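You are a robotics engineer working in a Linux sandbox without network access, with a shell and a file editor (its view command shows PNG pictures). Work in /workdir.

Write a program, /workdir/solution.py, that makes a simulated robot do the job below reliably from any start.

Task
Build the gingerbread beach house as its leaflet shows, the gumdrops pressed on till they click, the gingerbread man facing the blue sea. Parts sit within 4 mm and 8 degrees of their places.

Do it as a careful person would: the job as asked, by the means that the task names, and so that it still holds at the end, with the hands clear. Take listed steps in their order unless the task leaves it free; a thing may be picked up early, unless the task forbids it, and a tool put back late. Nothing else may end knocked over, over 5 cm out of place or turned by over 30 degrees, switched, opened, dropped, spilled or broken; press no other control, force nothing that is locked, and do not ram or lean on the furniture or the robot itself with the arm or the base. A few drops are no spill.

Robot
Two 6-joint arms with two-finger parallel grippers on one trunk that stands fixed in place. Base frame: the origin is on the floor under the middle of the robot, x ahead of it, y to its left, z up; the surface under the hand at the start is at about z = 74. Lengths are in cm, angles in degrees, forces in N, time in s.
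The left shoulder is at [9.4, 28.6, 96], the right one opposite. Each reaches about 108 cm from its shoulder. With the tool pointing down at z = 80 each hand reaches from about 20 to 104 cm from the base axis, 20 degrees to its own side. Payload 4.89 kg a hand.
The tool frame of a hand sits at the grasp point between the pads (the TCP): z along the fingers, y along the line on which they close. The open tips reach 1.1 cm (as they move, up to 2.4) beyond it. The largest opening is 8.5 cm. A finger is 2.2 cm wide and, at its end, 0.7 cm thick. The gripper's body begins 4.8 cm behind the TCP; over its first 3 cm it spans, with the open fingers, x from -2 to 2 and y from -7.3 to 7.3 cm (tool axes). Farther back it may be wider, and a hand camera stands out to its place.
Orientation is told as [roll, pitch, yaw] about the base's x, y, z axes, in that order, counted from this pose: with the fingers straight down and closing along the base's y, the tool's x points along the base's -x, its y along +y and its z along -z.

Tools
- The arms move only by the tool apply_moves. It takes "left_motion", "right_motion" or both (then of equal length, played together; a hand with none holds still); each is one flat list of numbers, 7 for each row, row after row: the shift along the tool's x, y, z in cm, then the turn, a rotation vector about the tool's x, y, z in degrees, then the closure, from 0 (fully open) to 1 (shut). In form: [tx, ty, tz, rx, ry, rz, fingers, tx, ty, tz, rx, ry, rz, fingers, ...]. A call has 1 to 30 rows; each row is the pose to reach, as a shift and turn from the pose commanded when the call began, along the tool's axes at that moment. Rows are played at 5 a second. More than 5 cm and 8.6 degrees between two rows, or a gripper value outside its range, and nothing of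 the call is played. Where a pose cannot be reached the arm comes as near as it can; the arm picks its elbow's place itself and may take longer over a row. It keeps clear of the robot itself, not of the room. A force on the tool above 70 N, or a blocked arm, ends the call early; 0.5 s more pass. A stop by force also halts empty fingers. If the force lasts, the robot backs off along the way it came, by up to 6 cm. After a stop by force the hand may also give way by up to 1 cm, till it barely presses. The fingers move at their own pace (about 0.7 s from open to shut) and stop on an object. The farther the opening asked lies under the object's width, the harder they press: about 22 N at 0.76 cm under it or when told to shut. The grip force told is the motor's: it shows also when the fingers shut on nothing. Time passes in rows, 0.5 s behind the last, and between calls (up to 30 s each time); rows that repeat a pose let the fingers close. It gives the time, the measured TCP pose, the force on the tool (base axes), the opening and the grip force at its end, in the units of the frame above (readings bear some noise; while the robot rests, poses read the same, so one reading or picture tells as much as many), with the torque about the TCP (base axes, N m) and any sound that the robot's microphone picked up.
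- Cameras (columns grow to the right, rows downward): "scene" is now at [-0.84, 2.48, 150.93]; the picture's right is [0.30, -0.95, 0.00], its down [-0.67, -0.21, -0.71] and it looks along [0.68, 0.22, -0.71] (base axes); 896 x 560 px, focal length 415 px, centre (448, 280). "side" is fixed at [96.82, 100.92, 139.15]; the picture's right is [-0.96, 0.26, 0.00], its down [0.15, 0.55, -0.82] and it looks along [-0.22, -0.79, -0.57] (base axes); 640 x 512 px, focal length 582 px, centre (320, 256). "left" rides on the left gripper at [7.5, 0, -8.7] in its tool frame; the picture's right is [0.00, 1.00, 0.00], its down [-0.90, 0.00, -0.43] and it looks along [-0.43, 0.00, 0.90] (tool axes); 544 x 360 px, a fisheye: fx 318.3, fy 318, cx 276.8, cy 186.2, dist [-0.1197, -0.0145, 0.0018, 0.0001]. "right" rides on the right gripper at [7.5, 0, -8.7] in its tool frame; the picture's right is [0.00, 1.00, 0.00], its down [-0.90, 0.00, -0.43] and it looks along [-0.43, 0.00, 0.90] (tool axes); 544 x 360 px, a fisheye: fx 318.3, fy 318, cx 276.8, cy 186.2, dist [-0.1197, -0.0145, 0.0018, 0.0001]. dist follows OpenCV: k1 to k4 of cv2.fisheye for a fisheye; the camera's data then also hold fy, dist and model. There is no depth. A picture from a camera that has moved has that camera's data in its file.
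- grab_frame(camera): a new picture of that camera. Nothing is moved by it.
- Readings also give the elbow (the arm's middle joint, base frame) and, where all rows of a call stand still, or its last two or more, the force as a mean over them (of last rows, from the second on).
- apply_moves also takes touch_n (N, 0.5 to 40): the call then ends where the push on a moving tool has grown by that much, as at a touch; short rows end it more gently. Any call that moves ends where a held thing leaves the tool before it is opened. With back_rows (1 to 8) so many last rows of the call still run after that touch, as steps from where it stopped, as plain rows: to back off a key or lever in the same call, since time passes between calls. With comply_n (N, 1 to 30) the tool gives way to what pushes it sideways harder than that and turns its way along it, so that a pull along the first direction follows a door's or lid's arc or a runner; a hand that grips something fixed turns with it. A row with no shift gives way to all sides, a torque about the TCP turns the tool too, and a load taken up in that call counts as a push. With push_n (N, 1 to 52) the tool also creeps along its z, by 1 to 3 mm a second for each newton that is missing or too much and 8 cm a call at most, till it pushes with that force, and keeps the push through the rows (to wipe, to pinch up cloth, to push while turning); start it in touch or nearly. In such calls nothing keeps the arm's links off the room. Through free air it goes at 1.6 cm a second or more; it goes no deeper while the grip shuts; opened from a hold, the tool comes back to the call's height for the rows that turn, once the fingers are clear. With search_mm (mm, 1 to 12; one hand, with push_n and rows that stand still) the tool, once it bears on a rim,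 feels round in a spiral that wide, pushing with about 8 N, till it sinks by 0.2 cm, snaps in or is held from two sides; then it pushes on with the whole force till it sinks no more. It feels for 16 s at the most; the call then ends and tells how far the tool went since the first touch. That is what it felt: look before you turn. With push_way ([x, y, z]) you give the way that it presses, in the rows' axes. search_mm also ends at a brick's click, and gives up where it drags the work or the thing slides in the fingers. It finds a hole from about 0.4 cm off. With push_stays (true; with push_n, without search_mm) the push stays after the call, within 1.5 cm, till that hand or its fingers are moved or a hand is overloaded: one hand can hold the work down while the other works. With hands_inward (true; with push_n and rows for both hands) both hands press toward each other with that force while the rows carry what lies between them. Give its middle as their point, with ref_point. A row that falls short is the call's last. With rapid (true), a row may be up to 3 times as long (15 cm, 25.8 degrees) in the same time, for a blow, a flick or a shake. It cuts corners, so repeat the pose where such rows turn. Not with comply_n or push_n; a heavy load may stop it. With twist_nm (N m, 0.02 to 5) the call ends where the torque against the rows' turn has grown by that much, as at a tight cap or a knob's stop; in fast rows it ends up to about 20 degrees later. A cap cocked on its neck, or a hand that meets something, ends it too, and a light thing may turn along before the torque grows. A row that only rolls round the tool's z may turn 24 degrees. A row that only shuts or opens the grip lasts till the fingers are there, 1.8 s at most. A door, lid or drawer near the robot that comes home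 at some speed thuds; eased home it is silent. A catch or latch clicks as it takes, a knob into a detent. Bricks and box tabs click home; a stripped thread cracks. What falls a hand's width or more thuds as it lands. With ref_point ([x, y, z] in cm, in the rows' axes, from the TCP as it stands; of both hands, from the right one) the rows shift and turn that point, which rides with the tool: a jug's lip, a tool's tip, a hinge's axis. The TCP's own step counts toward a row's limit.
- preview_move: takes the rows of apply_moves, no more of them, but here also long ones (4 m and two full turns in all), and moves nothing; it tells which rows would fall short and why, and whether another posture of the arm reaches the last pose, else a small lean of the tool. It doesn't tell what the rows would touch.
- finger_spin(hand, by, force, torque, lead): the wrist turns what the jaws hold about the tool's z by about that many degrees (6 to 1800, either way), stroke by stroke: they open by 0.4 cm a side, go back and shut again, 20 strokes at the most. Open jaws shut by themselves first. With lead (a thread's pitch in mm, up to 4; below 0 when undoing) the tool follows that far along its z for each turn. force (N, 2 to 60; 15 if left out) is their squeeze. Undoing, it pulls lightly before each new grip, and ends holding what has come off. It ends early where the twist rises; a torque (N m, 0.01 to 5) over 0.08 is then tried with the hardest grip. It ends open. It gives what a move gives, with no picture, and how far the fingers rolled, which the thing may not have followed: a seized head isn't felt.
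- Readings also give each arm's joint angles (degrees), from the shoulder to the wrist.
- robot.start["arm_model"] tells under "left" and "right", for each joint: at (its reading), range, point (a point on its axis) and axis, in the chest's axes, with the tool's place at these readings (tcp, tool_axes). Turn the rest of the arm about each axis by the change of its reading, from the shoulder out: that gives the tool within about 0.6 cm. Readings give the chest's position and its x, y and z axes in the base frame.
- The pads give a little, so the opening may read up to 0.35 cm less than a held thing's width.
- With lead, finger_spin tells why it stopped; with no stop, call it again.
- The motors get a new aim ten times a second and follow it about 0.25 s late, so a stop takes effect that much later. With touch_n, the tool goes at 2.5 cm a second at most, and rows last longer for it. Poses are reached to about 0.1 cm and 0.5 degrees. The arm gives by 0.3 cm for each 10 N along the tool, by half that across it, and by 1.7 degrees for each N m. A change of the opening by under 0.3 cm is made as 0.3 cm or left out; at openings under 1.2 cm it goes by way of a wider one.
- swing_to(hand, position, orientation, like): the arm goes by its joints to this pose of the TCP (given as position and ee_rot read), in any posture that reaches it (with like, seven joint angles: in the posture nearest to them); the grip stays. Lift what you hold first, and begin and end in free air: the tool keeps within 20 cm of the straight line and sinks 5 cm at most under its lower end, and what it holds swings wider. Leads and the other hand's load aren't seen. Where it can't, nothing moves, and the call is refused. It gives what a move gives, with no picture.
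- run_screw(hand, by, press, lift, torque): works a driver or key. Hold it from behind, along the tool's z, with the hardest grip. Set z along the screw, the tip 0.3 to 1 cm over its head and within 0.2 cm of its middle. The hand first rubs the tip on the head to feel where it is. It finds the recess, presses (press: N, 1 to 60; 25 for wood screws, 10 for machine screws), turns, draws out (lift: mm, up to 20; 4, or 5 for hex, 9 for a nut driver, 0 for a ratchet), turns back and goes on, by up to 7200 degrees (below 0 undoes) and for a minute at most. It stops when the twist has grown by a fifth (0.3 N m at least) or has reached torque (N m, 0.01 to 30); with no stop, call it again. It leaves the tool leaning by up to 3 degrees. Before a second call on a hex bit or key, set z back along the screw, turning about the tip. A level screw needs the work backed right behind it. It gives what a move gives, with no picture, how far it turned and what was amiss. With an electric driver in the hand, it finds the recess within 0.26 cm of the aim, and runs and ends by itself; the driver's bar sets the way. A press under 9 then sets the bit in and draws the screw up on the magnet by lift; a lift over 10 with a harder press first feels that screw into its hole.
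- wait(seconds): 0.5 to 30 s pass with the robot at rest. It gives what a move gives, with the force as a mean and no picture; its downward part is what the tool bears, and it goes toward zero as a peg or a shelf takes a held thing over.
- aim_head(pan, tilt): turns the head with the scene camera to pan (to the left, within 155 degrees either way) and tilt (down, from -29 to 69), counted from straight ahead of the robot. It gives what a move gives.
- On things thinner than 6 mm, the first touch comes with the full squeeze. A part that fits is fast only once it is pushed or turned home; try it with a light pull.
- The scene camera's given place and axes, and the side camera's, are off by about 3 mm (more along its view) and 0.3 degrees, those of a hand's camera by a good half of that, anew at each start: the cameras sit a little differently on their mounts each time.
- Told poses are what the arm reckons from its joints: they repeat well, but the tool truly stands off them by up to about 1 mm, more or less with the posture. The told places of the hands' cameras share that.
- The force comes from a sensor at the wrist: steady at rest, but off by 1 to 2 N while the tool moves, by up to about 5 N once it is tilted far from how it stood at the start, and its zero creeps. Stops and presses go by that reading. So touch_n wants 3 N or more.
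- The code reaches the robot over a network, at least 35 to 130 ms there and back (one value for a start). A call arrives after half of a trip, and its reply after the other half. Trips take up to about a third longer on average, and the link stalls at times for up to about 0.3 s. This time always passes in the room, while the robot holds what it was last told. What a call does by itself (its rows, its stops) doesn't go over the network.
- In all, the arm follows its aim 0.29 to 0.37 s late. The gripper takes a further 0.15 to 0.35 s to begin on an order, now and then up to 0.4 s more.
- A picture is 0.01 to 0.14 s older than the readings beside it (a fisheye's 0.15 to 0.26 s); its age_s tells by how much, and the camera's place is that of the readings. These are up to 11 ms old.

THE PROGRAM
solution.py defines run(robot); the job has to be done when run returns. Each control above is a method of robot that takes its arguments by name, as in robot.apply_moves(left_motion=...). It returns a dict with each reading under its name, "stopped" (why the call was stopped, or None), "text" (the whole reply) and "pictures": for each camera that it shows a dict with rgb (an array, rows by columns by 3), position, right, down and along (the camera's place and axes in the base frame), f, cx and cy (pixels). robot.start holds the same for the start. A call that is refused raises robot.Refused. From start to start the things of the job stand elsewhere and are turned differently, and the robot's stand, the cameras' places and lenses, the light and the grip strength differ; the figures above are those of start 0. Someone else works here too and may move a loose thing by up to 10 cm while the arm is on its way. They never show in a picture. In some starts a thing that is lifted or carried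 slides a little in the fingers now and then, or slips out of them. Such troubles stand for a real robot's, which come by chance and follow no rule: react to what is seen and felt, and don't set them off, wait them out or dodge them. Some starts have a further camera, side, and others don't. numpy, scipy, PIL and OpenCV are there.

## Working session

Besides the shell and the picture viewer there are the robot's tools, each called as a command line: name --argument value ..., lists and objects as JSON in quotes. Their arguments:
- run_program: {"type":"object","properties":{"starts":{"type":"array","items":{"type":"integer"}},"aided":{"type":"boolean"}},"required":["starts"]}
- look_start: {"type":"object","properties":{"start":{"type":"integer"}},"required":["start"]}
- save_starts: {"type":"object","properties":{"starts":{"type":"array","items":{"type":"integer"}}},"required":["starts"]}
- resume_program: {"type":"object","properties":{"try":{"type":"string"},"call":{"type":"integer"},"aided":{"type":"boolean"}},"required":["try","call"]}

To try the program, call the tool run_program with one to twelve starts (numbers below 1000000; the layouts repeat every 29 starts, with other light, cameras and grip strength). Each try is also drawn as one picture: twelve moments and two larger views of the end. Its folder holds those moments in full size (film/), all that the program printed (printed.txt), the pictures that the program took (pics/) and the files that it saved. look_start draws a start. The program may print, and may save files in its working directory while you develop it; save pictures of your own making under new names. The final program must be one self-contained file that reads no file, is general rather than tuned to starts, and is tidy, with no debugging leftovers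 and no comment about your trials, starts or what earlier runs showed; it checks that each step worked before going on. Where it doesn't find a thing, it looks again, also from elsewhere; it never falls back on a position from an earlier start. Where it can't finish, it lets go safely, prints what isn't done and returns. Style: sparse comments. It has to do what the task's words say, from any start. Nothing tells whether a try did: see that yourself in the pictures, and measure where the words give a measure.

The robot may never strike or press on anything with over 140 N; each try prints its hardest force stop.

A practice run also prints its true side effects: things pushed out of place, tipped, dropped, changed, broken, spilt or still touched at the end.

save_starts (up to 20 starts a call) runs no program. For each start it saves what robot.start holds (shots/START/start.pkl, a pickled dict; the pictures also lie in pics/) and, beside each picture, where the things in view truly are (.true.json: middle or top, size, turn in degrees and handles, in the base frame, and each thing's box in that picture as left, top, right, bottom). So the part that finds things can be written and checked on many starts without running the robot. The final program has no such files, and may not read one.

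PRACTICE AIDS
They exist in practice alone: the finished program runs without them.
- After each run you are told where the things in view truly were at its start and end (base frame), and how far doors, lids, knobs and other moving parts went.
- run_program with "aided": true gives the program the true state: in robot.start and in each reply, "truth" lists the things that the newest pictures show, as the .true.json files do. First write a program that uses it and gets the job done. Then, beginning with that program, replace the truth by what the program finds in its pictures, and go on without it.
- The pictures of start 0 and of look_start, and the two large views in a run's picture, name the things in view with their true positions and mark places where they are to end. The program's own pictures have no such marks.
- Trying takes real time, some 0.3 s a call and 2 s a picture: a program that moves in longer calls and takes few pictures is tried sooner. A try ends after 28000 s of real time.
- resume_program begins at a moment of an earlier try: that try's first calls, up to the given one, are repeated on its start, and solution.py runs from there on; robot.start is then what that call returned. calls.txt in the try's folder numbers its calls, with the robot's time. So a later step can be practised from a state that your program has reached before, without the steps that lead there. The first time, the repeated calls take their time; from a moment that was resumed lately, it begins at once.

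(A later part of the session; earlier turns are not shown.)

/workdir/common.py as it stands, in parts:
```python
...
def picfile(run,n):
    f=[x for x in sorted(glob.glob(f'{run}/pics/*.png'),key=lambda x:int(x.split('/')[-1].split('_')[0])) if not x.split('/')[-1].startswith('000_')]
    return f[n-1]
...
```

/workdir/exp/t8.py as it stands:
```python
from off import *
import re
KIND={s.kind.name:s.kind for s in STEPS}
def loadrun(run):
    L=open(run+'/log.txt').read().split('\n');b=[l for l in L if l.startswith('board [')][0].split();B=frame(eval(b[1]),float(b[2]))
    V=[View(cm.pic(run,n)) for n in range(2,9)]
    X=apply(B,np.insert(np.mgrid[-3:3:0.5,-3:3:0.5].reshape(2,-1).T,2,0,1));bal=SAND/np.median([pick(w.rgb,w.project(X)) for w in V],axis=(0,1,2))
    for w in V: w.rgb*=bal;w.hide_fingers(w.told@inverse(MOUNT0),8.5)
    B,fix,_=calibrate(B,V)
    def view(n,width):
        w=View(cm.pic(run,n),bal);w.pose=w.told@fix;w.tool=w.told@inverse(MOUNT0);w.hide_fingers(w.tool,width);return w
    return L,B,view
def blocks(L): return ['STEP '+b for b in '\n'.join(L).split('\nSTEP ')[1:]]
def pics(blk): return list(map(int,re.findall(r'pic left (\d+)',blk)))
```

run_program --starts '[251,252,253,254,255,256,257,258,259,260]' --aided false

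```text
start 251: the program ran to its end; ended at 830 s after 448 calls; force stops 0; side effects: none; picture: runs/033_start251/film.png
truly, at the start (base frame, cm): candy stilt middle [59.9, 22.8, 77.9], turned -135.0 degrees; candy stilt middle [56.5, 19.4, 77.9], turned -135.0 degrees; candy stilt middle [53.1, 16.1, 77.9], turned -135.0 degrees; candy stilt middle [49.7, 12.7, 77.9], turned -135.0 degrees; gingerbread deck middle [108.8, 38.3, 76.0], turned -56.0 degrees; gingerbread gable middle [100.5, 44.5, 79.8], turned -135.0 degrees; gingerbread wall middle [94.0, 51.0, 77.6], turned -135.0 degrees; gingerbread roof middle [82.0, 41.5, 75.8], turned -37.0 degrees; gingerbread gable middle [97.2, 47.7, 79.8], turned -135.0 degrees; gingerbread wall middle [90.7, 54.2, 77.6], turned -135.0 degrees; gingerbread roof middle [75.4, 33.8, 75.8], turned -135.0 degrees; ridge candy middle [87.1, 45.5, 76.2], turned -135.0 degrees; palm trunk middle [61.3, 3.0, 81.6], turned -135.0 degrees; palm top middle [65.5, 27.6, 75.6], turned 95.0 degrees; cookie surfboard middle [62.6, 15.9, 78.6], turned -135.0 degrees; gingerbread man middle [56.4, 9.8, 78.3], turned -135.0 degrees
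truly, at the end (base frame, cm): candy stilt middle [83.3, 21.5, 78.3], turned -120.0 degrees; candy stilt middle [91.4, 29.5, 78.3], turned -135.0 degrees; candy stilt middle [89.7, 15.1, 78.3], turned -136.0 degrees; candy stilt middle [97.8, 23.2, 78.3], turned -120.0 degrees; gingerbread deck middle [90.5, 22.3, 80.8], turned -135.0 degrees; gingerbread gable middle [88.5, 24.2, 84.2], turned -135.0 degrees; gingerbread wall middle [88.3, 20.0, 83.1], turned 135.0 degrees; gingerbread roof middle [88.3, 20.0, 88.0], turned 45.0 degrees; gingerbread gable middle [92.5, 20.2, 84.2], turned -135.0 degrees; gingerbread wall middle [92.9, 24.5, 83.1], turned 135.0 degrees; gingerbread roof middle [92.7, 24.5, 88.0], turned -135.0 degrees; ridge candy middle [90.5, 22.2, 89.5], turned -135.0 degrees; palm trunk middle [83.4, 11.5, 82.0], turned -120.0 degrees; palm top middle [83.4, 11.5, 88.2], turned 75.0 degrees; cookie surfboard middle [79.0, 20.3, 79.0], turned -135.0 degrees; gingerbread man middle [77.9, 15.9, 78.6], turned -135.0 degrees
The beach house is built.

start 252: the program ran to its end; ended at 1065 s after 568 calls; force stops 0; side effects: none; picture: runs/033_start252/film.png
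truly, at the start (base frame, cm): candy stilt middle [59.9, 22.8, 77.9], turned -135.0 degrees; candy stilt middle [56.5, 19.4, 77.9], turned -135.0 degrees; candy stilt middle [53.1, 16.1, 77.9], turned -135.0 degrees; candy stilt middle [49.7, 12.7, 77.9], turned -135.0 degrees; gingerbread deck middle [107.7, 36.0, 76.0], turned -136.0 degrees; gingerbread gable middle [100.5, 44.5, 79.8], turned -135.0 degrees; gingerbread wall middle [94.0, 51.0, 77.6], turned -135.0 degrees; gingerbread roof middle [80.2, 42.7, 75.8], turned 61.0 degrees; gingerbread gable middle [97.2, 47.7, 79.8], turned -135.0 degrees; gingerbread wall middle [90.7, 54.2, 77.6], turned -135.0 degrees; gingerbread roof middle [73.3, 33.4, 75.8], turned 46.0 degrees; ridge candy middle [87.1, 45.5, 76.2], turned -135.0 degrees; palm trunk middle [61.3, 3.0, 81.6], turned -135.0 degrees; palm top middle [70.9, 1.3, 75.6], turned -17.0 degrees; cookie surfboard middle [62.6, 15.9, 78.6], turned -135.0 degrees; gingerbread man middle [56.4, 9.8, 78.3], turned -135.0 degrees
truly, at the end (base frame, cm): candy stilt middle [83.3, 21.5, 78.3], turned -121.0 degrees; candy stilt middle [91.4, 29.6, 78.3], turned -135.0 degrees; candy stilt middle [89.7, 15.2, 78.3], turned -135.0 degrees; candy stilt middle [97.7, 23.2, 78.3], turned -121.0 degrees; gingerbread deck middle [90.5, 22.4, 80.8], turned -135.0 degrees; gingerbread gable middle [88.4, 24.4, 84.2], turned -135.0 degrees; gingerbread wall middle [88.2, 20.2, 83.1], turned 135.0 degrees; gingerbread roof middle [88.2, 20.2, 88.0], turned 45.0 degrees; gingerbread gable middle [92.4, 20.4, 84.2], turned -135.0 degrees; gingerbread wall middle [92.7, 24.7, 83.1], turned 135.0 degrees; gingerbread roof middle [92.6, 24.6, 88.0], turned 45.0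 degrees; ridge candy middle [90.5, 22.3, 89.5], turned -135.0 degrees; palm trunk middle [83.5, 11.6, 82.0], turned -119.0 degrees; palm top middle [83.5, 11.7, 88.2], turned 15.0 degrees; cookie surfboard middle [78.9, 20.4, 79.0], turned -135.0 degrees; gingerbread man middle [77.9, 16.0, 78.6], turned -135.0 degrees
The beach house is built.

start 253: the program ran to its end; ended at 967 s after 521 calls; force stops 0; side effects: none; picture: runs/033_start253/film.png
truly, at the start (base frame, cm): candy stilt middle [59.9, 22.8, 77.9], turned -135.0 degrees; candy stilt middle [56.5, 19.4, 77.9], turned -135.0 degrees; candy stilt middle [53.1, 16.1, 77.9], turned -135.0 degrees; candy stilt middle [49.7, 12.7, 77.9], turned -135.0 degrees; gingerbread deck middle [106.3, 36.5, 76.0], turned -135.0 degrees; gingerbread gable middle [100.5, 44.5, 79.8], turned -135.0 degrees; gingerbread wall middle [94.0, 51.0, 77.6], turned -135.0 degrees; gingerbread roof middle [77.5, 44.3, 75.8], turned -142.0 degrees; gingerbread gable middle [97.2, 47.7, 79.8], turned -135.0 degrees; gingerbread wall middle [90.7, 54.2, 77.6], turned -135.0 degrees; gingerbread roof middle [75.4, 33.8, 75.8], turned -135.0 degrees; ridge candy middle [87.1, 45.5, 76.2], turned -135.0 degrees; palm trunk middle [61.3, 3.0, 81.6], turned -135.0 degrees; palm top middle [68.0, 9.8, 75.6], turned -135.0 degrees; cookie surfboard middle [62.6, 15.9, 78.6], turned -135.0 degrees; gingerbread man middle [56.4, 9.8, 78.3], turned -135.0 degrees
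truly, at the end (base frame, cm): candy stilt middle [83.3, 21.4, 78.3], turned -121.0 degrees; candy stilt middle [91.4, 29.5, 78.3], turned -136.0 degrees; candy stilt middle [89.7, 15.1, 78.3], turned -139.0 degrees; candy stilt middle [97.7, 23.1, 78.3], turned -121.0 degrees; gingerbread deck middle [90.5, 22.3, 80.8], turned -135.0 degrees; gingerbread gable middle [88.6, 24.2, 84.2], turned -135.0 degrees; gingerbread wall middle [88.3, 19.9, 83.1], turned 135.0 degrees; gingerbread roof middle [88.4, 20.0, 88.0], turned -135.0 degrees; gingerbread gable middle [92.6, 20.2, 84.2], turned -135.0 degrees; gingerbread wall middle [92.8, 24.4, 83.1], turned 135.0 degrees; gingerbread roof middle [92.8, 24.4, 88.0], turned -135.0 degrees; ridge candy middle [90.5, 22.3, 89.5], turned -135.0 degrees; palm trunk middle [83.4, 11.6, 82.0], turned -120.0 degrees; palm top middle [83.4, 11.5, 88.2], turned -105.0 degrees; cookie surfboard middle [78.9, 20.4, 79.0], turned -134.0 degrees; gingerbread man middle [78.0, 16.0, 78.6], turned -135.0 degrees
Trying again: the deck left the fingers.
The beach house is built.

start 254: the program ran to its end; ended at 956 s after 511 calls; force stops 0; side effects: none; picture: runs/033_start254/film.png
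truly, at the start (base frame, cm): candy stilt middle [59.9, 22.8, 77.9], turned -135.0 degrees; candy stilt middle [56.5, 19.4, 77.9], turned -135.0 degrees; candy stilt middle [53.1, 16.1, 77.9], turned -135.0 degrees; candy stilt middle [49.7, 12.7, 77.9], turned -135.0 degrees; gingerbread deck middle [107.0, 35.0, 76.0], turned 155.0 degrees; gingerbread gable middle [100.5, 44.5, 79.8], turned -135.0 degrees; gingerbread wall middle [94.0, 51.0, 77.6], turned -135.0 degrees; gingerbread roof middle [81.9, 40.3, 75.8], turned -135.0 degrees; gingerbread gable middle [97.2, 47.7, 79.8], turned -135.0 degrees; gingerbread wall middle [90.7, 54.2, 77.6], turned -135.0 degrees; gingerbread roof middle [71.1, 29.6, 75.8], turned 12.0 degrees; ridge candy middle [87.1, 45.5, 76.2], turned -135.0 degrees; palm trunk middle [61.3, 3.0, 81.6], turned -135.0 degrees; palm top middle [66.5, -1.3, 75.6], turned -138.0 degrees; cookie surfboard middle [62.6, 15.9, 78.6], turned -135.0 degrees; gingerbread man middle [56.4, 9.8, 78.3], turned -135.0 degrees
truly, at the end (base frame, cm): candy stilt middle [83.3, 21.5, 78.3], turned -120.0 degrees; candy stilt middle [91.4, 29.5, 78.3], turned -136.0 degrees; candy stilt middle [89.7, 15.1, 78.3], turned -134.0 degrees; candy stilt middle [97.8, 23.2, 78.3], turned -120.0 degrees; gingerbread deck middle [90.6, 22.3, 80.8], turned -135.0 degrees; gingerbread gable middle [88.6, 24.2, 84.2], turned -135.0 degrees; gingerbread wall middle [88.4, 20.1, 83.1], turned 135.0 degrees; gingerbread roof middle [92.9, 24.4, 88.0], turned -134.0 degrees; gingerbread gable middle [92.7, 20.3, 84.3], turned -136.0 degrees; gingerbread wall middle [92.9, 24.6, 83.1], turned 135.0 degrees; gingerbread roof middle [88.5, 20.1, 88.0], turned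 46.0 degrees; ridge candy middle [90.7, 22.2, 89.5], turned -134.0 degrees; palm trunk middle [83.5, 11.6, 82.0], turned -121.0 degrees; palm top middle [83.5, 11.6, 88.2], turned -165.0 degrees; cookie surfboard middle [79.0, 20.4, 79.0], turned -135.0 degrees; gingerbread man middle [77.9, 16.0, 78.6], turned -135.0 degrees
Trying again: the roof is not where it was.
The beach house is built.

start 255: the program ran to its end; ended at 791 s after 447 calls; force stops 0; side effects: none; picture: runs/033_start255/film.png
truly, at the start (base frame, cm): candy stilt middle [59.9, 22.8, 77.9], turned -135.0 degrees; candy stilt middle [56.5, 19.4, 77.9], turned -135.0 degrees; candy stilt middle [53.1, 16.1, 77.9], turned -135.0 degrees; candy stilt middle [49.7, 12.7, 77.9], turned -135.0 degrees; gingerbread deck middle [107.2, 32.2, 76.0], turned -136.0 degrees; gingerbread gable middle [100.5, 44.5, 79.8], turned -135.0 degrees; gingerbread wall middle [94.0, 51.0, 77.6], turned -135.0 degrees; gingerbread roof middle [78.4, 43.6, 75.8], turned 63.0 degrees; gingerbread gable middle [97.2, 47.7, 79.8], turned -135.0 degrees; gingerbread wall middle [90.7, 54.2, 77.6], turned -135.0 degrees; gingerbread roof middle [75.4, 33.8, 75.8], turned -135.0 degrees; ridge candy middle [87.1, 45.5, 76.2], turned -135.0 degrees; palm trunk middle [61.3, 3.0, 81.6], turned -135.0 degrees; palm top middle [68.3, -2.3, 75.6], turned 165.0 degrees; cookie surfboard middle [62.6, 15.9, 78.6], turned -135.0 degrees; gingerbread man middle [56.4, 9.8, 78.3], turned -135.0 degrees
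truly, at the end (base frame, cm): candy stilt middle [83.3, 21.5, 78.3], turned -120.0 degrees; candy stilt middle [91.4, 29.6, 78.3], turned -135.0 degrees; candy stilt middle [89.7, 15.1, 78.3], turned -136.0 degrees; candy stilt middle [97.7, 23.2, 78.3], turned -120.0 degrees; gingerbread deck middle [90.5, 22.3, 80.8], turned -135.0 degrees; gingerbread gable middle [88.5, 24.3, 84.2], turned -135.0 degrees; gingerbread wall middle [88.3, 20.1, 83.1], turned 135.0 degrees; gingerbread roof middle [88.3, 20.2, 88.0], turned 45.0 degrees; gingerbread gable middle [92.5, 20.3, 84.2], turned -135.0 degrees; gingerbread wall middle [92.8, 24.6, 83.1], turned 135.0 degrees; gingerbread roof middle [92.8, 24.4, 88.0], turned -135.0 degrees; ridge candy middle [90.5, 22.3, 89.5], turned -135.0 degrees; palm trunk middle [83.4, 11.6, 82.0], turned -120.0 degrees; palm top middle [83.4, 11.7, 88.2], turned -163.0 degrees; cookie surfboard middle [78.9, 20.3, 79.0], turned -134.0 degrees; gingerbread man middle [77.9, 16.0, 78.6], turned -135.0 degrees
The beach house is built.

start 256: the program ran to its end; ended at 2480 s after 1306 calls; force stops 0; side effects: none; picture: runs/033_start256/film.png
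truly, at the start (base frame, cm): candy stilt middle [59.9, 22.8, 77.9], turned -135.0 degrees; candy stilt middle [56.5, 19.4, 77.9], turned -135.0 degrees; candy stilt middle [53.1, 16.1, 77.9], turned -135.0 degrees; candy stilt middle [49.7, 12.7, 77.9], turned -135.0 degrees; gingerbread deck middle [104.9, 32.7, 76.0], turned -58.0 degrees; gingerbread gable middle [100.5, 44.5, 79.8], turned -135.0 degrees; gingerbread wall middle [94.0, 51.0, 77.6], turned -135.0 degrees; gingerbread roof middle [81.9, 40.3, 75.8], turned -135.0 degrees; gingerbread gable middle [97.2, 47.7, 79.8], turned -135.0 degrees; gingerbread wall middle [90.7, 54.2, 77.6], turned -135.0 degrees; gingerbread roof middle [75.4, 33.8, 75.8], turned -135.0 degrees; ridge candy middle [87.1, 45.5, 76.2], turned -135.0 degrees; palm trunk middle [61.3, 3.0, 81.6], turned -135.0 degrees; palm top middle [76.0, 3.3, 75.6], turned 141.0 degrees; cookie surfboard middle [62.6, 15.9, 78.6], turned -135.0 degrees; gingerbread man middle [56.4, 9.8, 78.3], turned -135.0 degrees
truly, at the end (base frame, cm): candy stilt middle [89.7, 15.1, 78.3], turned -124.0 degrees; candy stilt middle [91.4, 29.6, 78.3], turned -136.0 degrees; candy stilt middle [83.4, 21.5, 78.3], turned -92.0 degrees; candy stilt middle [97.8, 23.2, 78.3], turned -119.0 degrees; gingerbread deck middle [90.5, 22.3, 80.8], turned -135.0 degrees; gingerbread gable middle [88.6, 24.3, 84.2], turned -135.0 degrees; gingerbread wall middle [88.4, 20.1, 83.1], turned 135.0 degrees; gingerbread roof middle [88.4, 20.2, 88.0], turned -135.0 degrees; gingerbread gable middle [92.5, 20.4, 84.2], turned -135.0 degrees; gingerbread wall middle [92.9, 24.7, 83.1], turned 135.0 degrees; gingerbread roof middle [92.7, 24.6, 88.0], turned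 -135.0 degrees; ridge candy middle [90.6, 22.3, 89.5], turned -135.0 degrees; palm trunk middle [83.5, 11.6, 82.0], turned -119.0 degrees; palm top middle [83.5, 11.6, 88.2], turned 136.0 degrees; cookie surfboard middle [78.8, 17.6, 79.3], turned -151.0 degrees; gingerbread man middle [78.7, 15.2, 78.6], turned -135.0 degrees
Trying again: the stilt left the fingers.
Trying again: the stilt did not go into its place.
Trying again: the stilt did not go into its place.
Trying again: the stilt did not go into its place.
Trying again: the stilt did not go into its place.
Trying again: the stilt did not go into its place.
Trying again: the surfboard left the fingers.
Stopped: the surfboard is nowhere to be seen.
Not done: surfboard.

start 257: the program ran to its end; ended at 1919 s after 1061 calls; force stops 0; side effects: gb surfboard broken; picture: runs/033_start257/film.png
truly, at the start (base frame, cm): candy stilt middle [59.9, 22.8, 77.9], turned -135.0 degrees; candy stilt middle [56.5, 19.4, 77.9], turned -135.0 degrees; candy stilt middle [53.1, 16.1, 77.9], turned -135.0 degrees; candy stilt middle [49.7, 12.7, 77.9], turned -135.0 degrees; gingerbread deck middle [106.3, 36.5, 76.0], turned -135.0 degrees; gingerbread gable middle [100.5, 44.5, 79.8], turned -135.0 degrees; gingerbread wall middle [94.0, 51.0, 77.6], turned -135.0 degrees; gingerbread roof middle [83.9, 39.6, 75.8], turned 74.0 degrees; gingerbread gable middle [97.2, 47.7, 79.8], turned -135.0 degrees; gingerbread wall middle [90.7, 54.2, 77.6], turned -135.0 degrees; gingerbread roof middle [75.4, 33.8, 75.8], turned -135.0 degrees; ridge candy middle [87.1, 45.5, 76.2], turned -135.0 degrees; palm trunk middle [61.3, 3.0, 81.6], turned -135.0 degrees; palm top middle [70.6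, 2.0, 75.6], turned 42.0 degrees; cookie surfboard middle [62.6, 15.9, 78.6], turned -135.0 degrees; gingerbread man middle [56.4, 9.8, 78.3], turned -135.0 degrees
truly, at the end (base frame, cm): candy stilt middle [83.3, 21.5, 78.3], turned -121.0 degrees; candy stilt middle [91.4, 29.6, 78.3], turned -136.0 degrees; candy stilt middle [89.6, 15.1, 78.3], turned -135.0 degrees; candy stilt middle [97.7, 23.2, 78.3], turned -121.0 degrees; gingerbread deck middle [90.5, 22.4, 80.8], turned -135.0 degrees; gingerbread gable middle [88.6, 24.3, 84.2], turned -135.0 degrees; gingerbread wall middle [88.2, 20.0, 83.1], turned 135.0 degrees; gingerbread roof middle [88.3, 20.2, 88.0], turned 45.0 degrees; gingerbread gable middle [92.6, 20.3, 84.2], turned -135.0 degrees; gingerbread wall middle [92.9, 24.5, 83.1], turned 135.0 degrees; gingerbread roof middle [92.7, 24.6, 88.0], turned -135.0 degrees; ridge candy middle [90.5, 22.4, 89.5], turned -135.0 degrees; palm trunk middle [83.4, 11.6, 82.0], turned -121.0 degrees; palm top middle [83.4, 11.6, 88.2], turned 72.0 degrees; cookie surfboard middle [81.7, 17.6, 76.7], turned -119.0 degrees; gingerbread man middle [77.8, 16.1, 78.6], turned -135.0 degrees
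Trying again: the gable does not sit in its place.
Trying again: the roof is not where it was.
Trying again: the surfboard does not sit in its place.
Trying again: the surfboard does not sit in its place.
Trying again: the surfboard left the fingers.
Stopped: the surfboard cannot be gripped where it lies.
Not done: surfboard.

start 258: the program ran to its end; ended at 912 s after 516 calls; force stops 0; side effects: none; picture: runs/033_start258/film.png
truly, at the start (base frame, cm): candy stilt middle [59.9, 22.8, 77.9], turned -135.0 degrees; candy stilt middle [56.5, 19.4, 77.9], turned -135.0 degrees; candy stilt middle [53.1, 16.1, 77.9], turned -135.0 degrees; candy stilt middle [49.7, 12.7, 77.9], turned -135.0 degrees; gingerbread deck middle [106.3, 36.5, 76.0], turned -135.0 degrees; gingerbread gable middle [100.5, 44.5, 79.8], turned -135.0 degrees; gingerbread wall middle [94.0, 51.0, 77.6], turned -135.0 degrees; gingerbread roof middle [81.9, 40.3, 75.8], turned -135.0 degrees; gingerbread gable middle [97.2, 47.7, 79.8], turned -135.0 degrees; gingerbread wall middle [90.7, 54.2, 77.6], turned -135.0 degrees; gingerbread roof middle [75.4, 33.8, 75.8], turned -135.0 degrees; ridge candy middle [87.1, 45.5, 76.2], turned -135.0 degrees; palm trunk middle [61.3, 3.0, 81.6], turned -135.0 degrees; palm top middle [73.0, -0.2, 75.6], turned 90.0 degrees; cookie surfboard middle [62.6, 15.9, 78.6], turned -135.0 degrees; gingerbread man middle [56.4, 9.8, 78.3], turned -135.0 degrees
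truly, at the end (base frame, cm): candy stilt middle [83.3, 21.5, 78.3], turned -122.0 degrees; candy stilt middle [91.4, 29.6, 78.3], turned -134.0 degrees; candy stilt middle [89.7, 15.1, 78.3], turned -135.0 degrees; candy stilt middle [97.7, 23.2, 78.3], turned -119.0 degrees; gingerbread deck middle [90.5, 22.3, 80.8], turned -135.0 degrees; gingerbread gable middle [92.5, 20.2, 84.2], turned -135.0 degrees; gingerbread wall middle [94.0, 51.0, 77.6], turned -135.0 degrees; gingerbread roof middle [84.9, 40.7, 75.8], turned -134.0 degrees; gingerbread gable middle [95.4, 17.4, 78.4], turned -134.0 degrees; gingerbread wall middle [90.7, 54.2, 77.6], turned -135.0 degrees; gingerbread roof middle [75.4, 33.8, 75.8], turned -135.0 degrees; ridge candy middle [87.1, 45.5, 76.2], turned -135.0 degrees; palm trunk middle [61.3, 3.0, 81.6], turned -135.0 degrees; palm top middle [73.0, -0.2, 75.6], turned 90.0 degrees; cookie surfboard middle [62.6, 15.9, 78.6], turned -135.0 degrees; gingerbread man middle [56.4, 9.8, 78.3], turned -135.0 degrees
Trying again: the gable does not sit in its place.
Stopped: the gable cannot be gripped where it lies.
Not done: gable, wall, wall, roof, roof, ridge, palm trunk, palm top, gingerbread man, surfboard.

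start 259: the program ran to its end; ended at 809 s after 452 calls; force stops 0; side effects: none; picture: runs/033_start259/film.png
truly, at the start (base frame, cm): candy stilt middle [59.9, 22.8, 77.9], turned -135.0 degrees; candy stilt middle [56.5, 19.4, 77.9], turned -135.0 degrees; candy stilt middle [53.1, 16.1, 77.9], turned -135.0 degrees; candy stilt middle [49.7, 12.7, 77.9], turned -135.0 degrees; gingerbread deck middle [106.3, 36.5, 76.0], turned -135.0 degrees; gingerbread gable middle [100.5, 44.5, 79.8], turned -135.0 degrees; gingerbread wall middle [94.0, 51.0, 77.6], turned -135.0 degrees; gingerbread roof middle [81.9, 40.3, 75.8], turned -135.0 degrees; gingerbread gable middle [97.2, 47.7, 79.8], turned -135.0 degrees; gingerbread wall middle [90.7, 54.2, 77.6], turned -135.0 degrees; gingerbread roof middle [75.4, 33.8, 75.8], turned -135.0 degrees; ridge candy middle [87.1, 45.5, 76.2], turned -135.0 degrees; palm trunk middle [61.3, 3.0, 81.6], turned -135.0 degrees; palm top middle [75.9, 5.4, 75.6], turned -8.0 degrees; cookie surfboard middle [62.6, 15.9, 78.6], turned -135.0 degrees; gingerbread man middle [56.4, 9.8, 78.3], turned -135.0 degrees
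truly, at the end (base frame, cm): candy stilt middle [83.3, 21.5, 78.3], turned -120.0 degrees; candy stilt middle [91.4, 29.6, 78.3], turned -135.0 degrees; candy stilt middle [89.7, 15.1, 78.3], turned -135.0 degrees; candy stilt middle [97.8, 23.2, 78.3], turned -120.0 degrees; gingerbread deck middle [90.5, 22.4, 80.8], turned -135.0 degrees; gingerbread gable middle [88.5, 24.3, 84.2], turned -135.0 degrees; gingerbread wall middle [88.3, 20.1, 83.1], turned 135.0 degrees; gingerbread roof middle [92.8, 24.5, 88.0], turned -134.0 degrees; gingerbread gable middle [92.6, 20.3, 84.3], turned -135.0 degrees; gingerbread wall middle [92.8, 24.6, 83.1], turned 135.0 degrees; gingerbread roof middle [88.3, 20.2, 88.0], turned -134.0 degrees; ridge candy middle [90.5, 22.3, 89.5], turned -134.0 degrees; palm trunk middle [83.5, 11.6, 82.0], turned -119.0 degrees; palm top middle [83.5, 11.6, 88.2], turned 16.0 degrees; cookie surfboard middle [78.9, 20.4, 79.0], turned -135.0 degrees; gingerbread man middle [77.9, 15.9, 78.6], turned -135.0 degrees
The beach house is built.

start 260: the program ran to its end; ended at 815 s after 458 calls; force stops 0; side effects: none; picture: runs/033_start260/film.png
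truly, at the start (base frame, cm): candy stilt middle [59.9, 22.8, 77.9], turned -135.0 degrees; candy stilt middle [56.5, 19.4, 77.9], turned -135.0 degrees; candy stilt middle [53.1, 16.1, 77.9], turned -135.0 degrees; candy stilt middle [49.7, 12.7, 77.9], turned -135.0 degrees; gingerbread deck middle [106.8, 32.0, 76.0], turned -38.0 degrees; gingerbread gable middle [100.5, 44.5, 79.8], turned -135.0 degrees; gingerbread wall middle [94.0, 51.0, 77.6], turned -135.0 degrees; gingerbread roof middle [81.9, 40.3, 75.8], turned -135.0 degrees; gingerbread gable middle [97.2, 47.7, 79.8], turned -135.0 degrees; gingerbread wall middle [90.7, 54.2, 77.6], turned -135.0 degrees; gingerbread roof middle [75.4, 33.8, 75.8], turned -135.0 degrees; ridge candy middle [87.1, 45.5, 76.2], turned -135.0 degrees; palm trunk middle [61.3, 3.0, 81.6], turned -135.0 degrees; palm top middle [66.8, -1.6, 75.6], turned 120.0 degrees; cookie surfboard middle [62.6, 15.9, 78.6], turned -135.0 degrees; gingerbread man middle [56.4, 9.8, 78.3], turned -135.0 degrees
truly, at the end (base frame, cm): candy stilt middle [83.3, 21.5, 78.3], turned -120.0 degrees; candy stilt middle [91.4, 29.6, 78.3], turned -134.0 degrees; candy stilt middle [89.7, 15.1, 78.3], turned -135.0 degrees; candy stilt middle [97.8, 23.2, 78.3], turned -122.0 degrees; gingerbread deck middle [90.5, 22.4, 80.8], turned 45.0 degrees; gingerbread gable middle [88.5, 24.3, 84.2], turned -135.0 degrees; gingerbread wall middle [88.2, 20.0, 83.1], turned 135.0 degrees; gingerbread roof middle [92.7, 24.6, 88.0], turned -134.0 degrees; gingerbread gable middle [92.5, 20.4, 84.2], turned -135.0 degrees; gingerbread wall middle [92.8, 24.5, 83.1], turned 135.0 degrees; gingerbread roof middle [88.3, 20.1, 88.0], turned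 -135.0 degrees; ridge candy middle [90.5, 22.4, 89.5], turned -135.0 degrees; palm trunk middle [83.4, 11.5, 82.0], turned -120.0 degrees; palm top middle [83.4, 11.6, 88.2], turned 135.0 degrees; cookie surfboard middle [78.9, 20.4, 79.0], turned -135.0 degrees; gingerbread man middle [77.9, 15.9, 78.6], turned -135.0 degrees
The beach house is built.
```

```bash
cd /workdir; ls runs/033_start258 runs/033_start258/film; ls runs/033_start258/pics | wc -l; tail -n 130 runs/033_start258/calls.txt | cut -c1-200 | head -70; cat exp/log.py exp/run1.py
```

```text
runs/033_start258:
calls.txt
film
film.png
pics
printed.txt
solution.py

runs/033_start258/film:
00_0s.png
01_23s.png
02_63s.png
03_123s.png
04_160s.png
05_202s.png
06_288s.png
07_362s.png
08_452s.png
09_576s.png
10_813s.png
11_912s.png
392
387 683.7 s apply_moves
388 683.8 s grab_frame
389 687.6 s apply_moves
390 687.6 s grab_frame
391 689.8 s apply_moves
392 689.8 s grab_frame
393 692.4 s apply_moves
394 692.5 s grab_frame
395 695.0 s apply_moves
396 695.1 s grab_frame
397 696.8 s apply_moves
398 696.9 s grab_frame
399 698.8 s apply_moves
400 698.9 s grab_frame
401 733.4 s apply_moves
402 733.5 s grab_frame
403 736.2 s apply_moves
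404 736.3 s grab_frame
405 739.0 s apply_moves
406 739.2 s grab_frame
407 741.9 s apply_moves
408 742.0 s grab_frame
409 744.7 s apply_moves
410 744.8 s grab_frame
411 747.6 s apply_moves
412 747.6 s grab_frame
413 761.9 s apply_moves
414 763.6 s apply_moves
415 770.4 s apply_moves
416 772.5 s apply_moves
417 772.5 s grab_frame
418 774.7 s apply_moves
419 774.8 s grab_frame
420 776.9 s apply_moves
421 777.0 s grab_frame
422 779.6 s apply_moves
423 779.6 s grab_frame
424 783.4 s apply_moves
425 783.5 s grab_frame
426 785.4 s apply_moves
427 785.5 s grab_frame
428 787.5 s apply_moves
429 787.5 s grab_frame
430 789.5 s apply_moves
431 789.5 s grab_frame
432 791.5 s apply_moves
433 791.6 s grab_frame
434 793.5 s apply_moves
435 793.6 s grab_frame
436 795.5 s apply_moves
437 795.6 s grab_frame
438 797.6 s apply_moves
439 797.7 s grab_frame
440 799.7 s apply_moves
441 799.7 s grab_frame
442 801.7 s apply_moves
443 801.7 s grab_frame
444 805.5 s apply_moves
445 805.6 s grab_frame
446 807.8 s apply_moves
447 807.8 s grab_frame
448 810.5 s apply_moves
449 810.5 s grab_frame
450 813.1 s apply_moves
451 813.2 s grab_frame
452 814.9 s apply_moves
453 815.0 s grab_frame
454 816.8 s apply_moves
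455 816.8 s grab_frame
456 821.5 s apply_moves
import time,traceback
LOG=open('log.txt','w')
def fmt(x):
    if isinstance(x,(list,tuple)) and x and all(isinstance(a,(float,np.floating)) for a in x): x=np.array(x)
    return str((np.round(x,2)+0.).tolist()).replace(' ','') if isinstance(x,(np.ndarray,np.floating,float)) else str(x)
def log(*a):
    LOG.write(' '.join(map(fmt,a))+'\n');LOG.flush()
log.watch=None
def kit(u,v,z):
    k=np.sqrt(.5);return np.array([80-k*u+k*v,25-k*u-k*v,z])
def unkit(X):
    k=np.sqrt(.5);X=np.asarray(X,float);return np.stack([-k*(X[...,0]-80)-k*(X[...,1]-25),k*(X[...,0]-80)-k*(X[...,1]-25),X[...,2]],-1)
class Spy:
    def __init__(s,r):
        s.r=r;s.start=r.start;s.Refused=r.Refused;s.n=0;s.truth=r.start.get('truth',[]);s.t0=time.time();s.pics=0
    def __getattr__(s,k):
        def f(**kw):
            o=getattr(s.r,k)(**kw);s.n+=1
            T=o.get('truth') or []
            if T: s.truth=T
            if k=='grab_frame':
                s.pics+=1;log(f'  #{s.n} pic',kw['camera'],s.pics);return o
            side='right' if 'right_motion' in kw else 'left'
            rows=len(kw.get(side+'_motion',[]))//7;x=''
            if log.watch and T:
                roll,pitch,yaw=o[side+'_ee_rot'];P=frame(o[side+'_position'],yaw,pitch,roll)@DOWNWARD
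                C=[t for t in T if log.watch.split()[-1] in t['name']]
                if C:
                    t=min(C,key=lambda t:np.linalg.norm(t['centre']-P[:3,3]));x=f"held {fmt(apply(inverse(P),t['centre']))} y{t['yaw']-round(yaw):.0f} t{t['tilt']}"
            st=o['stopped'] or ''
            st='TOUCH'+st.split()[3] if 'changed by as much' in st else st[:90]
            log(f'  #{s.n} t{o["clock"]:.0f}/{time.time()-s.t0:.0f}',side[0]*(side=='right')+str(rows),''.join(f'{a[0]}{b}' for a,b in kw.items() if 'motion' not in a and a!='push_way'),unkit(o[side+'_position']),'F',np.round(o.get(side+'_mean force',o[side+'_force']),1),'w',o[side+'_grip_width'],o[side+'_finger_force'],st,'HEARD '+str(o['heard']) if 'heard' in o else '',x)
            return o
        return f
_search=Builder.search
def _search2(self,kind,scan,part=None):
    import pickle
    n=self.robot.pics
    pickle.dump(([(p.kind.name,p.pose,p.share,p.floor,p.lost,STEPS.index(p.step) if p.step else None,p.home) for p in self.parts],self.fixed,self.mat,self.clutter,self.table,self.board,self.fix,self.balance,self.snags),open(f'state{n}.pkl','wb'))
    log('SEARCH',kind.name,n);t=time.time()
    ok=_search(self,kind,scan,part)
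    for x in self.robot.truth:
        if kind.name.split()[-1] in x['name'] and (x['tilt']>2 or kind in (DECK,ROOF,PALM,RIDGE,MAN,TRUNK,SURFBOARD)): log('  truth',x['name'],unkit(x['centre']),x['yaw'],x['tilt'])
    log('searched',ok,round(time.time()-t),self.robot.pics-n)
    return ok
Builder.search=_search2
_run=run
def run(robot):
    robot=Spy(robot)
    try: _run(robot)
    except Exception: log(traceback.format_exc());raise
    robot.grab_frame(camera='scene')
    for t in robot.truth: log('END',t['name'],unkit(t['centre'])-[-5.55,9.32,0],t['yaw'],t['tilt'])
```

View /workdir/runs/033_start258/film.png

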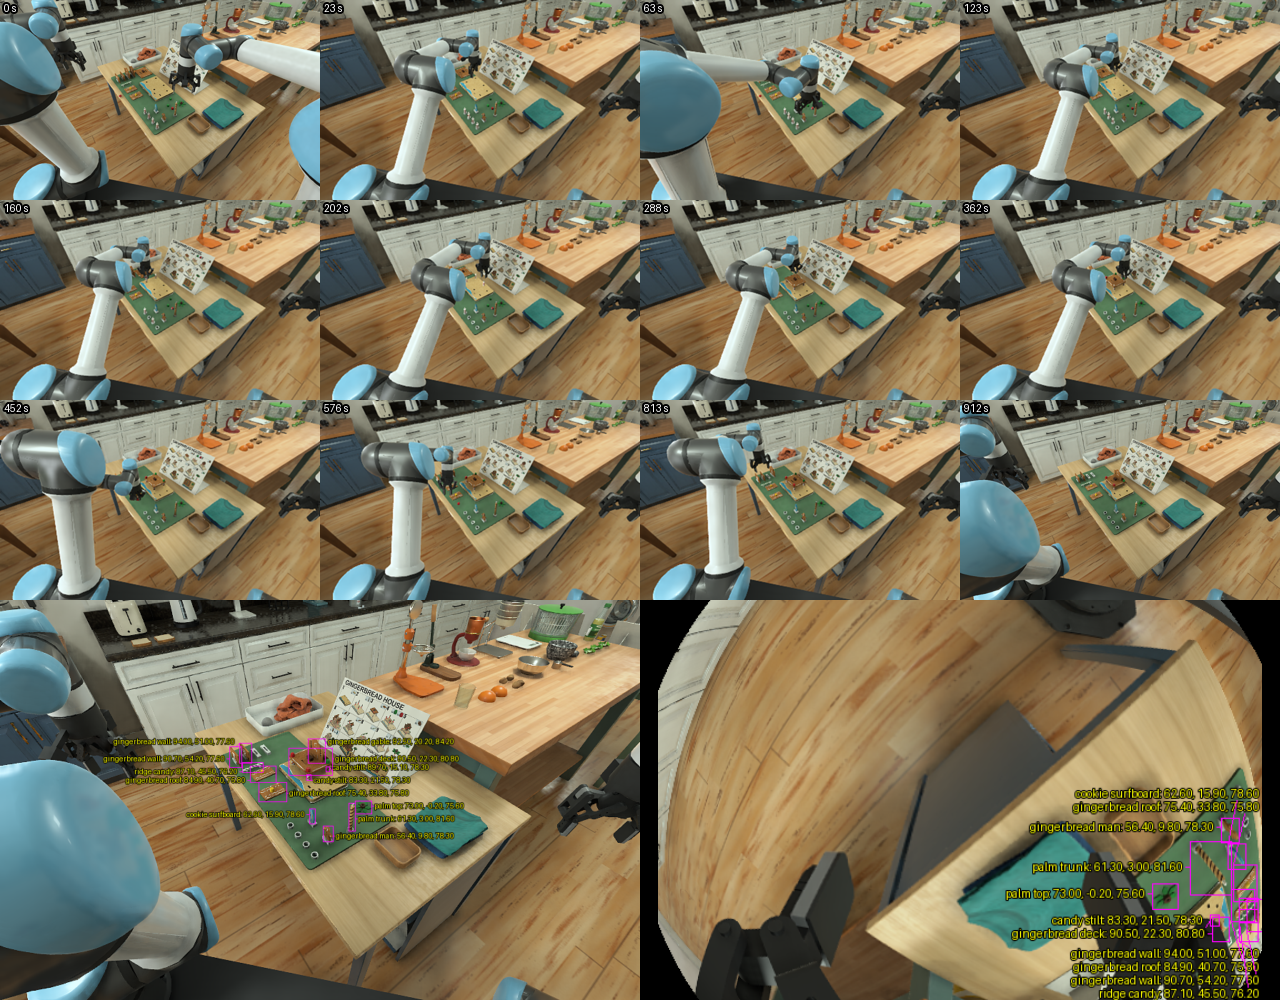

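```bash
cd /workdir && ls runs/033_start258/pics | grep png | sed -n '1,8p'; python3 - <<'E'
import glob,json,re
for r in ('256','257','258'):
    L=[l.split() for l in open(f'runs/033_start{r}/calls.txt')]
    print(r,len(L),L[0],L[1])
n=0
s=''
for l in open('runs/033_start258/calls.txt'):
    a=l.split()
    if a[-1]=='grab_frame':
        n+=1
        if 55<n<130: s+=f'{n}:#{a[0]}@{a[1]} '
print(s)
E
cat exp/t54.py | head -30; cat exp/t49.py | head -40
```

```text
000_left.png
000_right.png
000_scene.png
000_side.png
003_scene.png
006_left.png
008_left.png
011_left.png
256 1306 ['1', '3.0', 's', 'apply_moves'] ['2', '5.3', 's', 'apply_moves']
257 1061 ['1', '2.6', 's', 'apply_moves'] ['2', '4.8', 's', 'apply_moves']
258 516 ['1', '2.8', 's', 'apply_moves'] ['2', '4.7', 's', 'apply_moves']
56:#157@283.9 57:#170@310.8 58:#172@312.6 59:#178@324.4 60:#191@349.6 61:#193@351.4 62:#199@360.3 63:#212@385.7 64:#214@387.9 65:#216@390.1 66:#218@392.8 67:#220@396.7 68:#222@398.7 69:#224@400.7 70:#226@402.9 71:#228@404.9 72:#230@406.9 73:#232@408.9 74:#234@411.0 75:#236@413.0 76:#238@415.0 77:#240@418.9 78:#242@421.1 79:#244@423.7 80:#246@426.4 81:#248@428.4 82:#250@430.2 83:#252@439.0 84:#254@440.8 85:#260@451.6 86:#267@466.1 87:#269@468.4 88:#271@470.6 89:#273@473.3 90:#275@477.1 91:#277@479.1 92:#279@481.1 93:#281@483.2 94:#283@485.2 95:#285@487.2 96:#287@489.2 97:#289@491.2 98:#291@493.3 99:#293@495.3 100:#295@499.1 101:#297@501.4 102:#299@504.0 103:#301@506.6 104:#303@508.4 105:#305@510.2 106:#307@542.4 107:#309@545.2 108:#311@548.1 109:#313@550.9 110:#315@553.7 111:#317@556.5 112:#319@575.9 113:#321@577.7 114:#327@588.9 115:#340@615.6 116:#342@617.4 117:#348@628.1 118:#354@638.7 119:#356@640.6 120:#358@644.1 121:#360@649.6 122:#362@654.4 123:#364@656.8 124:#366@659.0 125:#368@661.6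 126:#370@665.5 127:#372@667.5 128:#374@669.6 129:#376@671.6 
from t50 import *
run=glob.glob('runs/'+sys.argv[1])[0]
ims=[cm.pic(run,n)['rgb'] for n in eval(sys.argv[2])]
ims=[cv2.resize(i,(544,360)) for i in ims]
save('o.png',tile(ims,3))
# crops: t49 "[(run,(u,v,z),half,[pics])]"
from t8 import *
ims=[]
for run,X,half,P in eval(sys.argv[1]):
    run=glob.glob(f'runs/{run}')[0];X=kit(*X);L,B,view=loadrun(run)
    V=[(n,view(n,8.5)) for n in P];N=nearest_views([v for _,v in V],X,4)
    for n,v in V:
        if v in N:
            im=np.clip(v.rgb,0,255).astype(np.uint8);c=v.project(X)
            im=cv2.resize(cv2.getRectSubPix(im,(2*half,2*half),tuple(c.tolist())),(330,330),interpolation=cv2.INTER_CUBIC);cv2.putText(im,f'{run[-3:]}:{n}',(4,16),0,.6,(255,255,0),2);ims.append(im)
save('o.png',tile(ims,4))
```

```bash
cd /workdir && cat > exp/sheet.py <<'E'
# sheet.py RUNGLOB call call ... : contact sheet of the pictures of these calls
import sys,glob,cv2,numpy as np
run=glob.glob('runs/'+sys.argv[1])[0];ims=[]
for n in sys.argv[2:]:
    f=sorted(glob.glob(f'{run}/pics/{int(n):03d}_*.png'))
    if not f: continue
    im=cv2.resize(cv2.imread(f[0]),(544,360));cv2.putText(im,n,(4,20),0,.7,(0,255,255),2);ims.append(im)
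while len(ims)%3: ims.append(np.zeros_like(ims[0]))
cv2.imwrite('o.png',np.vstack([np.hstack(ims[i:i+3]) for i in range(0,len(ims),3)]))
E
ls runs/033_start258/pics | grep png | sed -n '58,130p' | tr '\n' ' '; python3 exp/sheet.py '033*258' 193 199 212 214 260 327 342 348 354 356 358 360
```

```text
175_left.png 177_left.png 183_left.png 198_left.png 200_left.png 207_left.png 221_left.png 223_left.png 229_left.png 244_left.png 246_left.png 248_left.png 250_left.png 252_left.png 254_left.png 256_left.png 258_left.png 260_left.png 263_left.png 265_left.png 267_left.png 269_left.png 271_left.png 273_left.png 275_left.png 277_left.png 279_left.png 282_left.png 284_left.png 286_left.png 288_left.png 295_left.png 302_left.png 304_left.png 306_left.png 308_left.png 311_left.png 313_left.png 315_left.png 317_left.png 319_left.png 321_left.png 323_left.png 325_left.png 327_left.png 329_left.png 331_left.png 333_left.png 336_left.png 338_left.png 340_left.png 342_left.png 345_left.png 347_left.png 349_left.png 351_left.png 353_left.png 355_left.png 358_left.png 360_left.png 366_left.png 380_left.png 382_left.png 388_left.png 394_left.png 397_left.png 399_left.png 401_left.png 403_left.png 405_left.png 407_left.png 409_left.png 411_left.png 
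```

View /workdir/o.png

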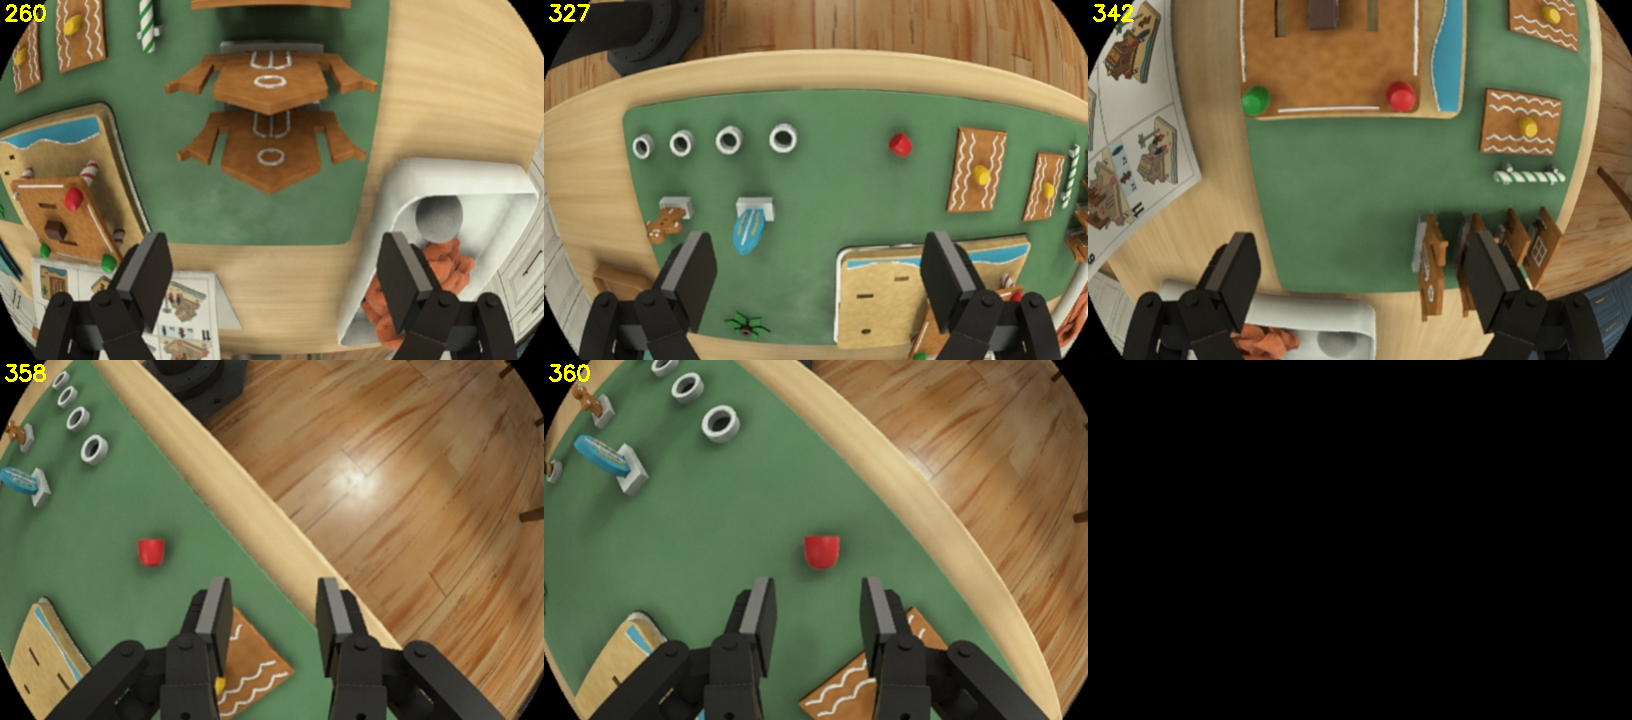

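```bash
cd /workdir && cat > exp/sheet.py <<'E'
# sheet.py RUNGLOB n n ... : contact sheet of the n-th pictures
import sys,glob,cv2,numpy as np,os
run=glob.glob('runs/'+sys.argv[1])[0];ims=[]
F=sorted((f for f in glob.glob(f'{run}/pics/*.png') if not os.path.basename(f).startswith('000')),key=lambda f:int(os.path.basename(f).split('_')[0]))
for n in sys.argv[2:]:
    im=cv2.resize(cv2.imread(F[int(n)-1]),(544,360));cv2.putText(im,n,(4,20),0,.7,(0,255,255),2);ims.append(im)
while len(ims)%3: ims.append(np.zeros_like(ims[0]))
cv2.imwrite('o.png',np.vstack([np.hstack(ims[i:i+3]) for i in range(0,len(ims),3)]))
E
python3 exp/sheet.py '033*258' 114 115 116 117 118 119 120 121 122 123 124 125
```

```text
(no output)
```

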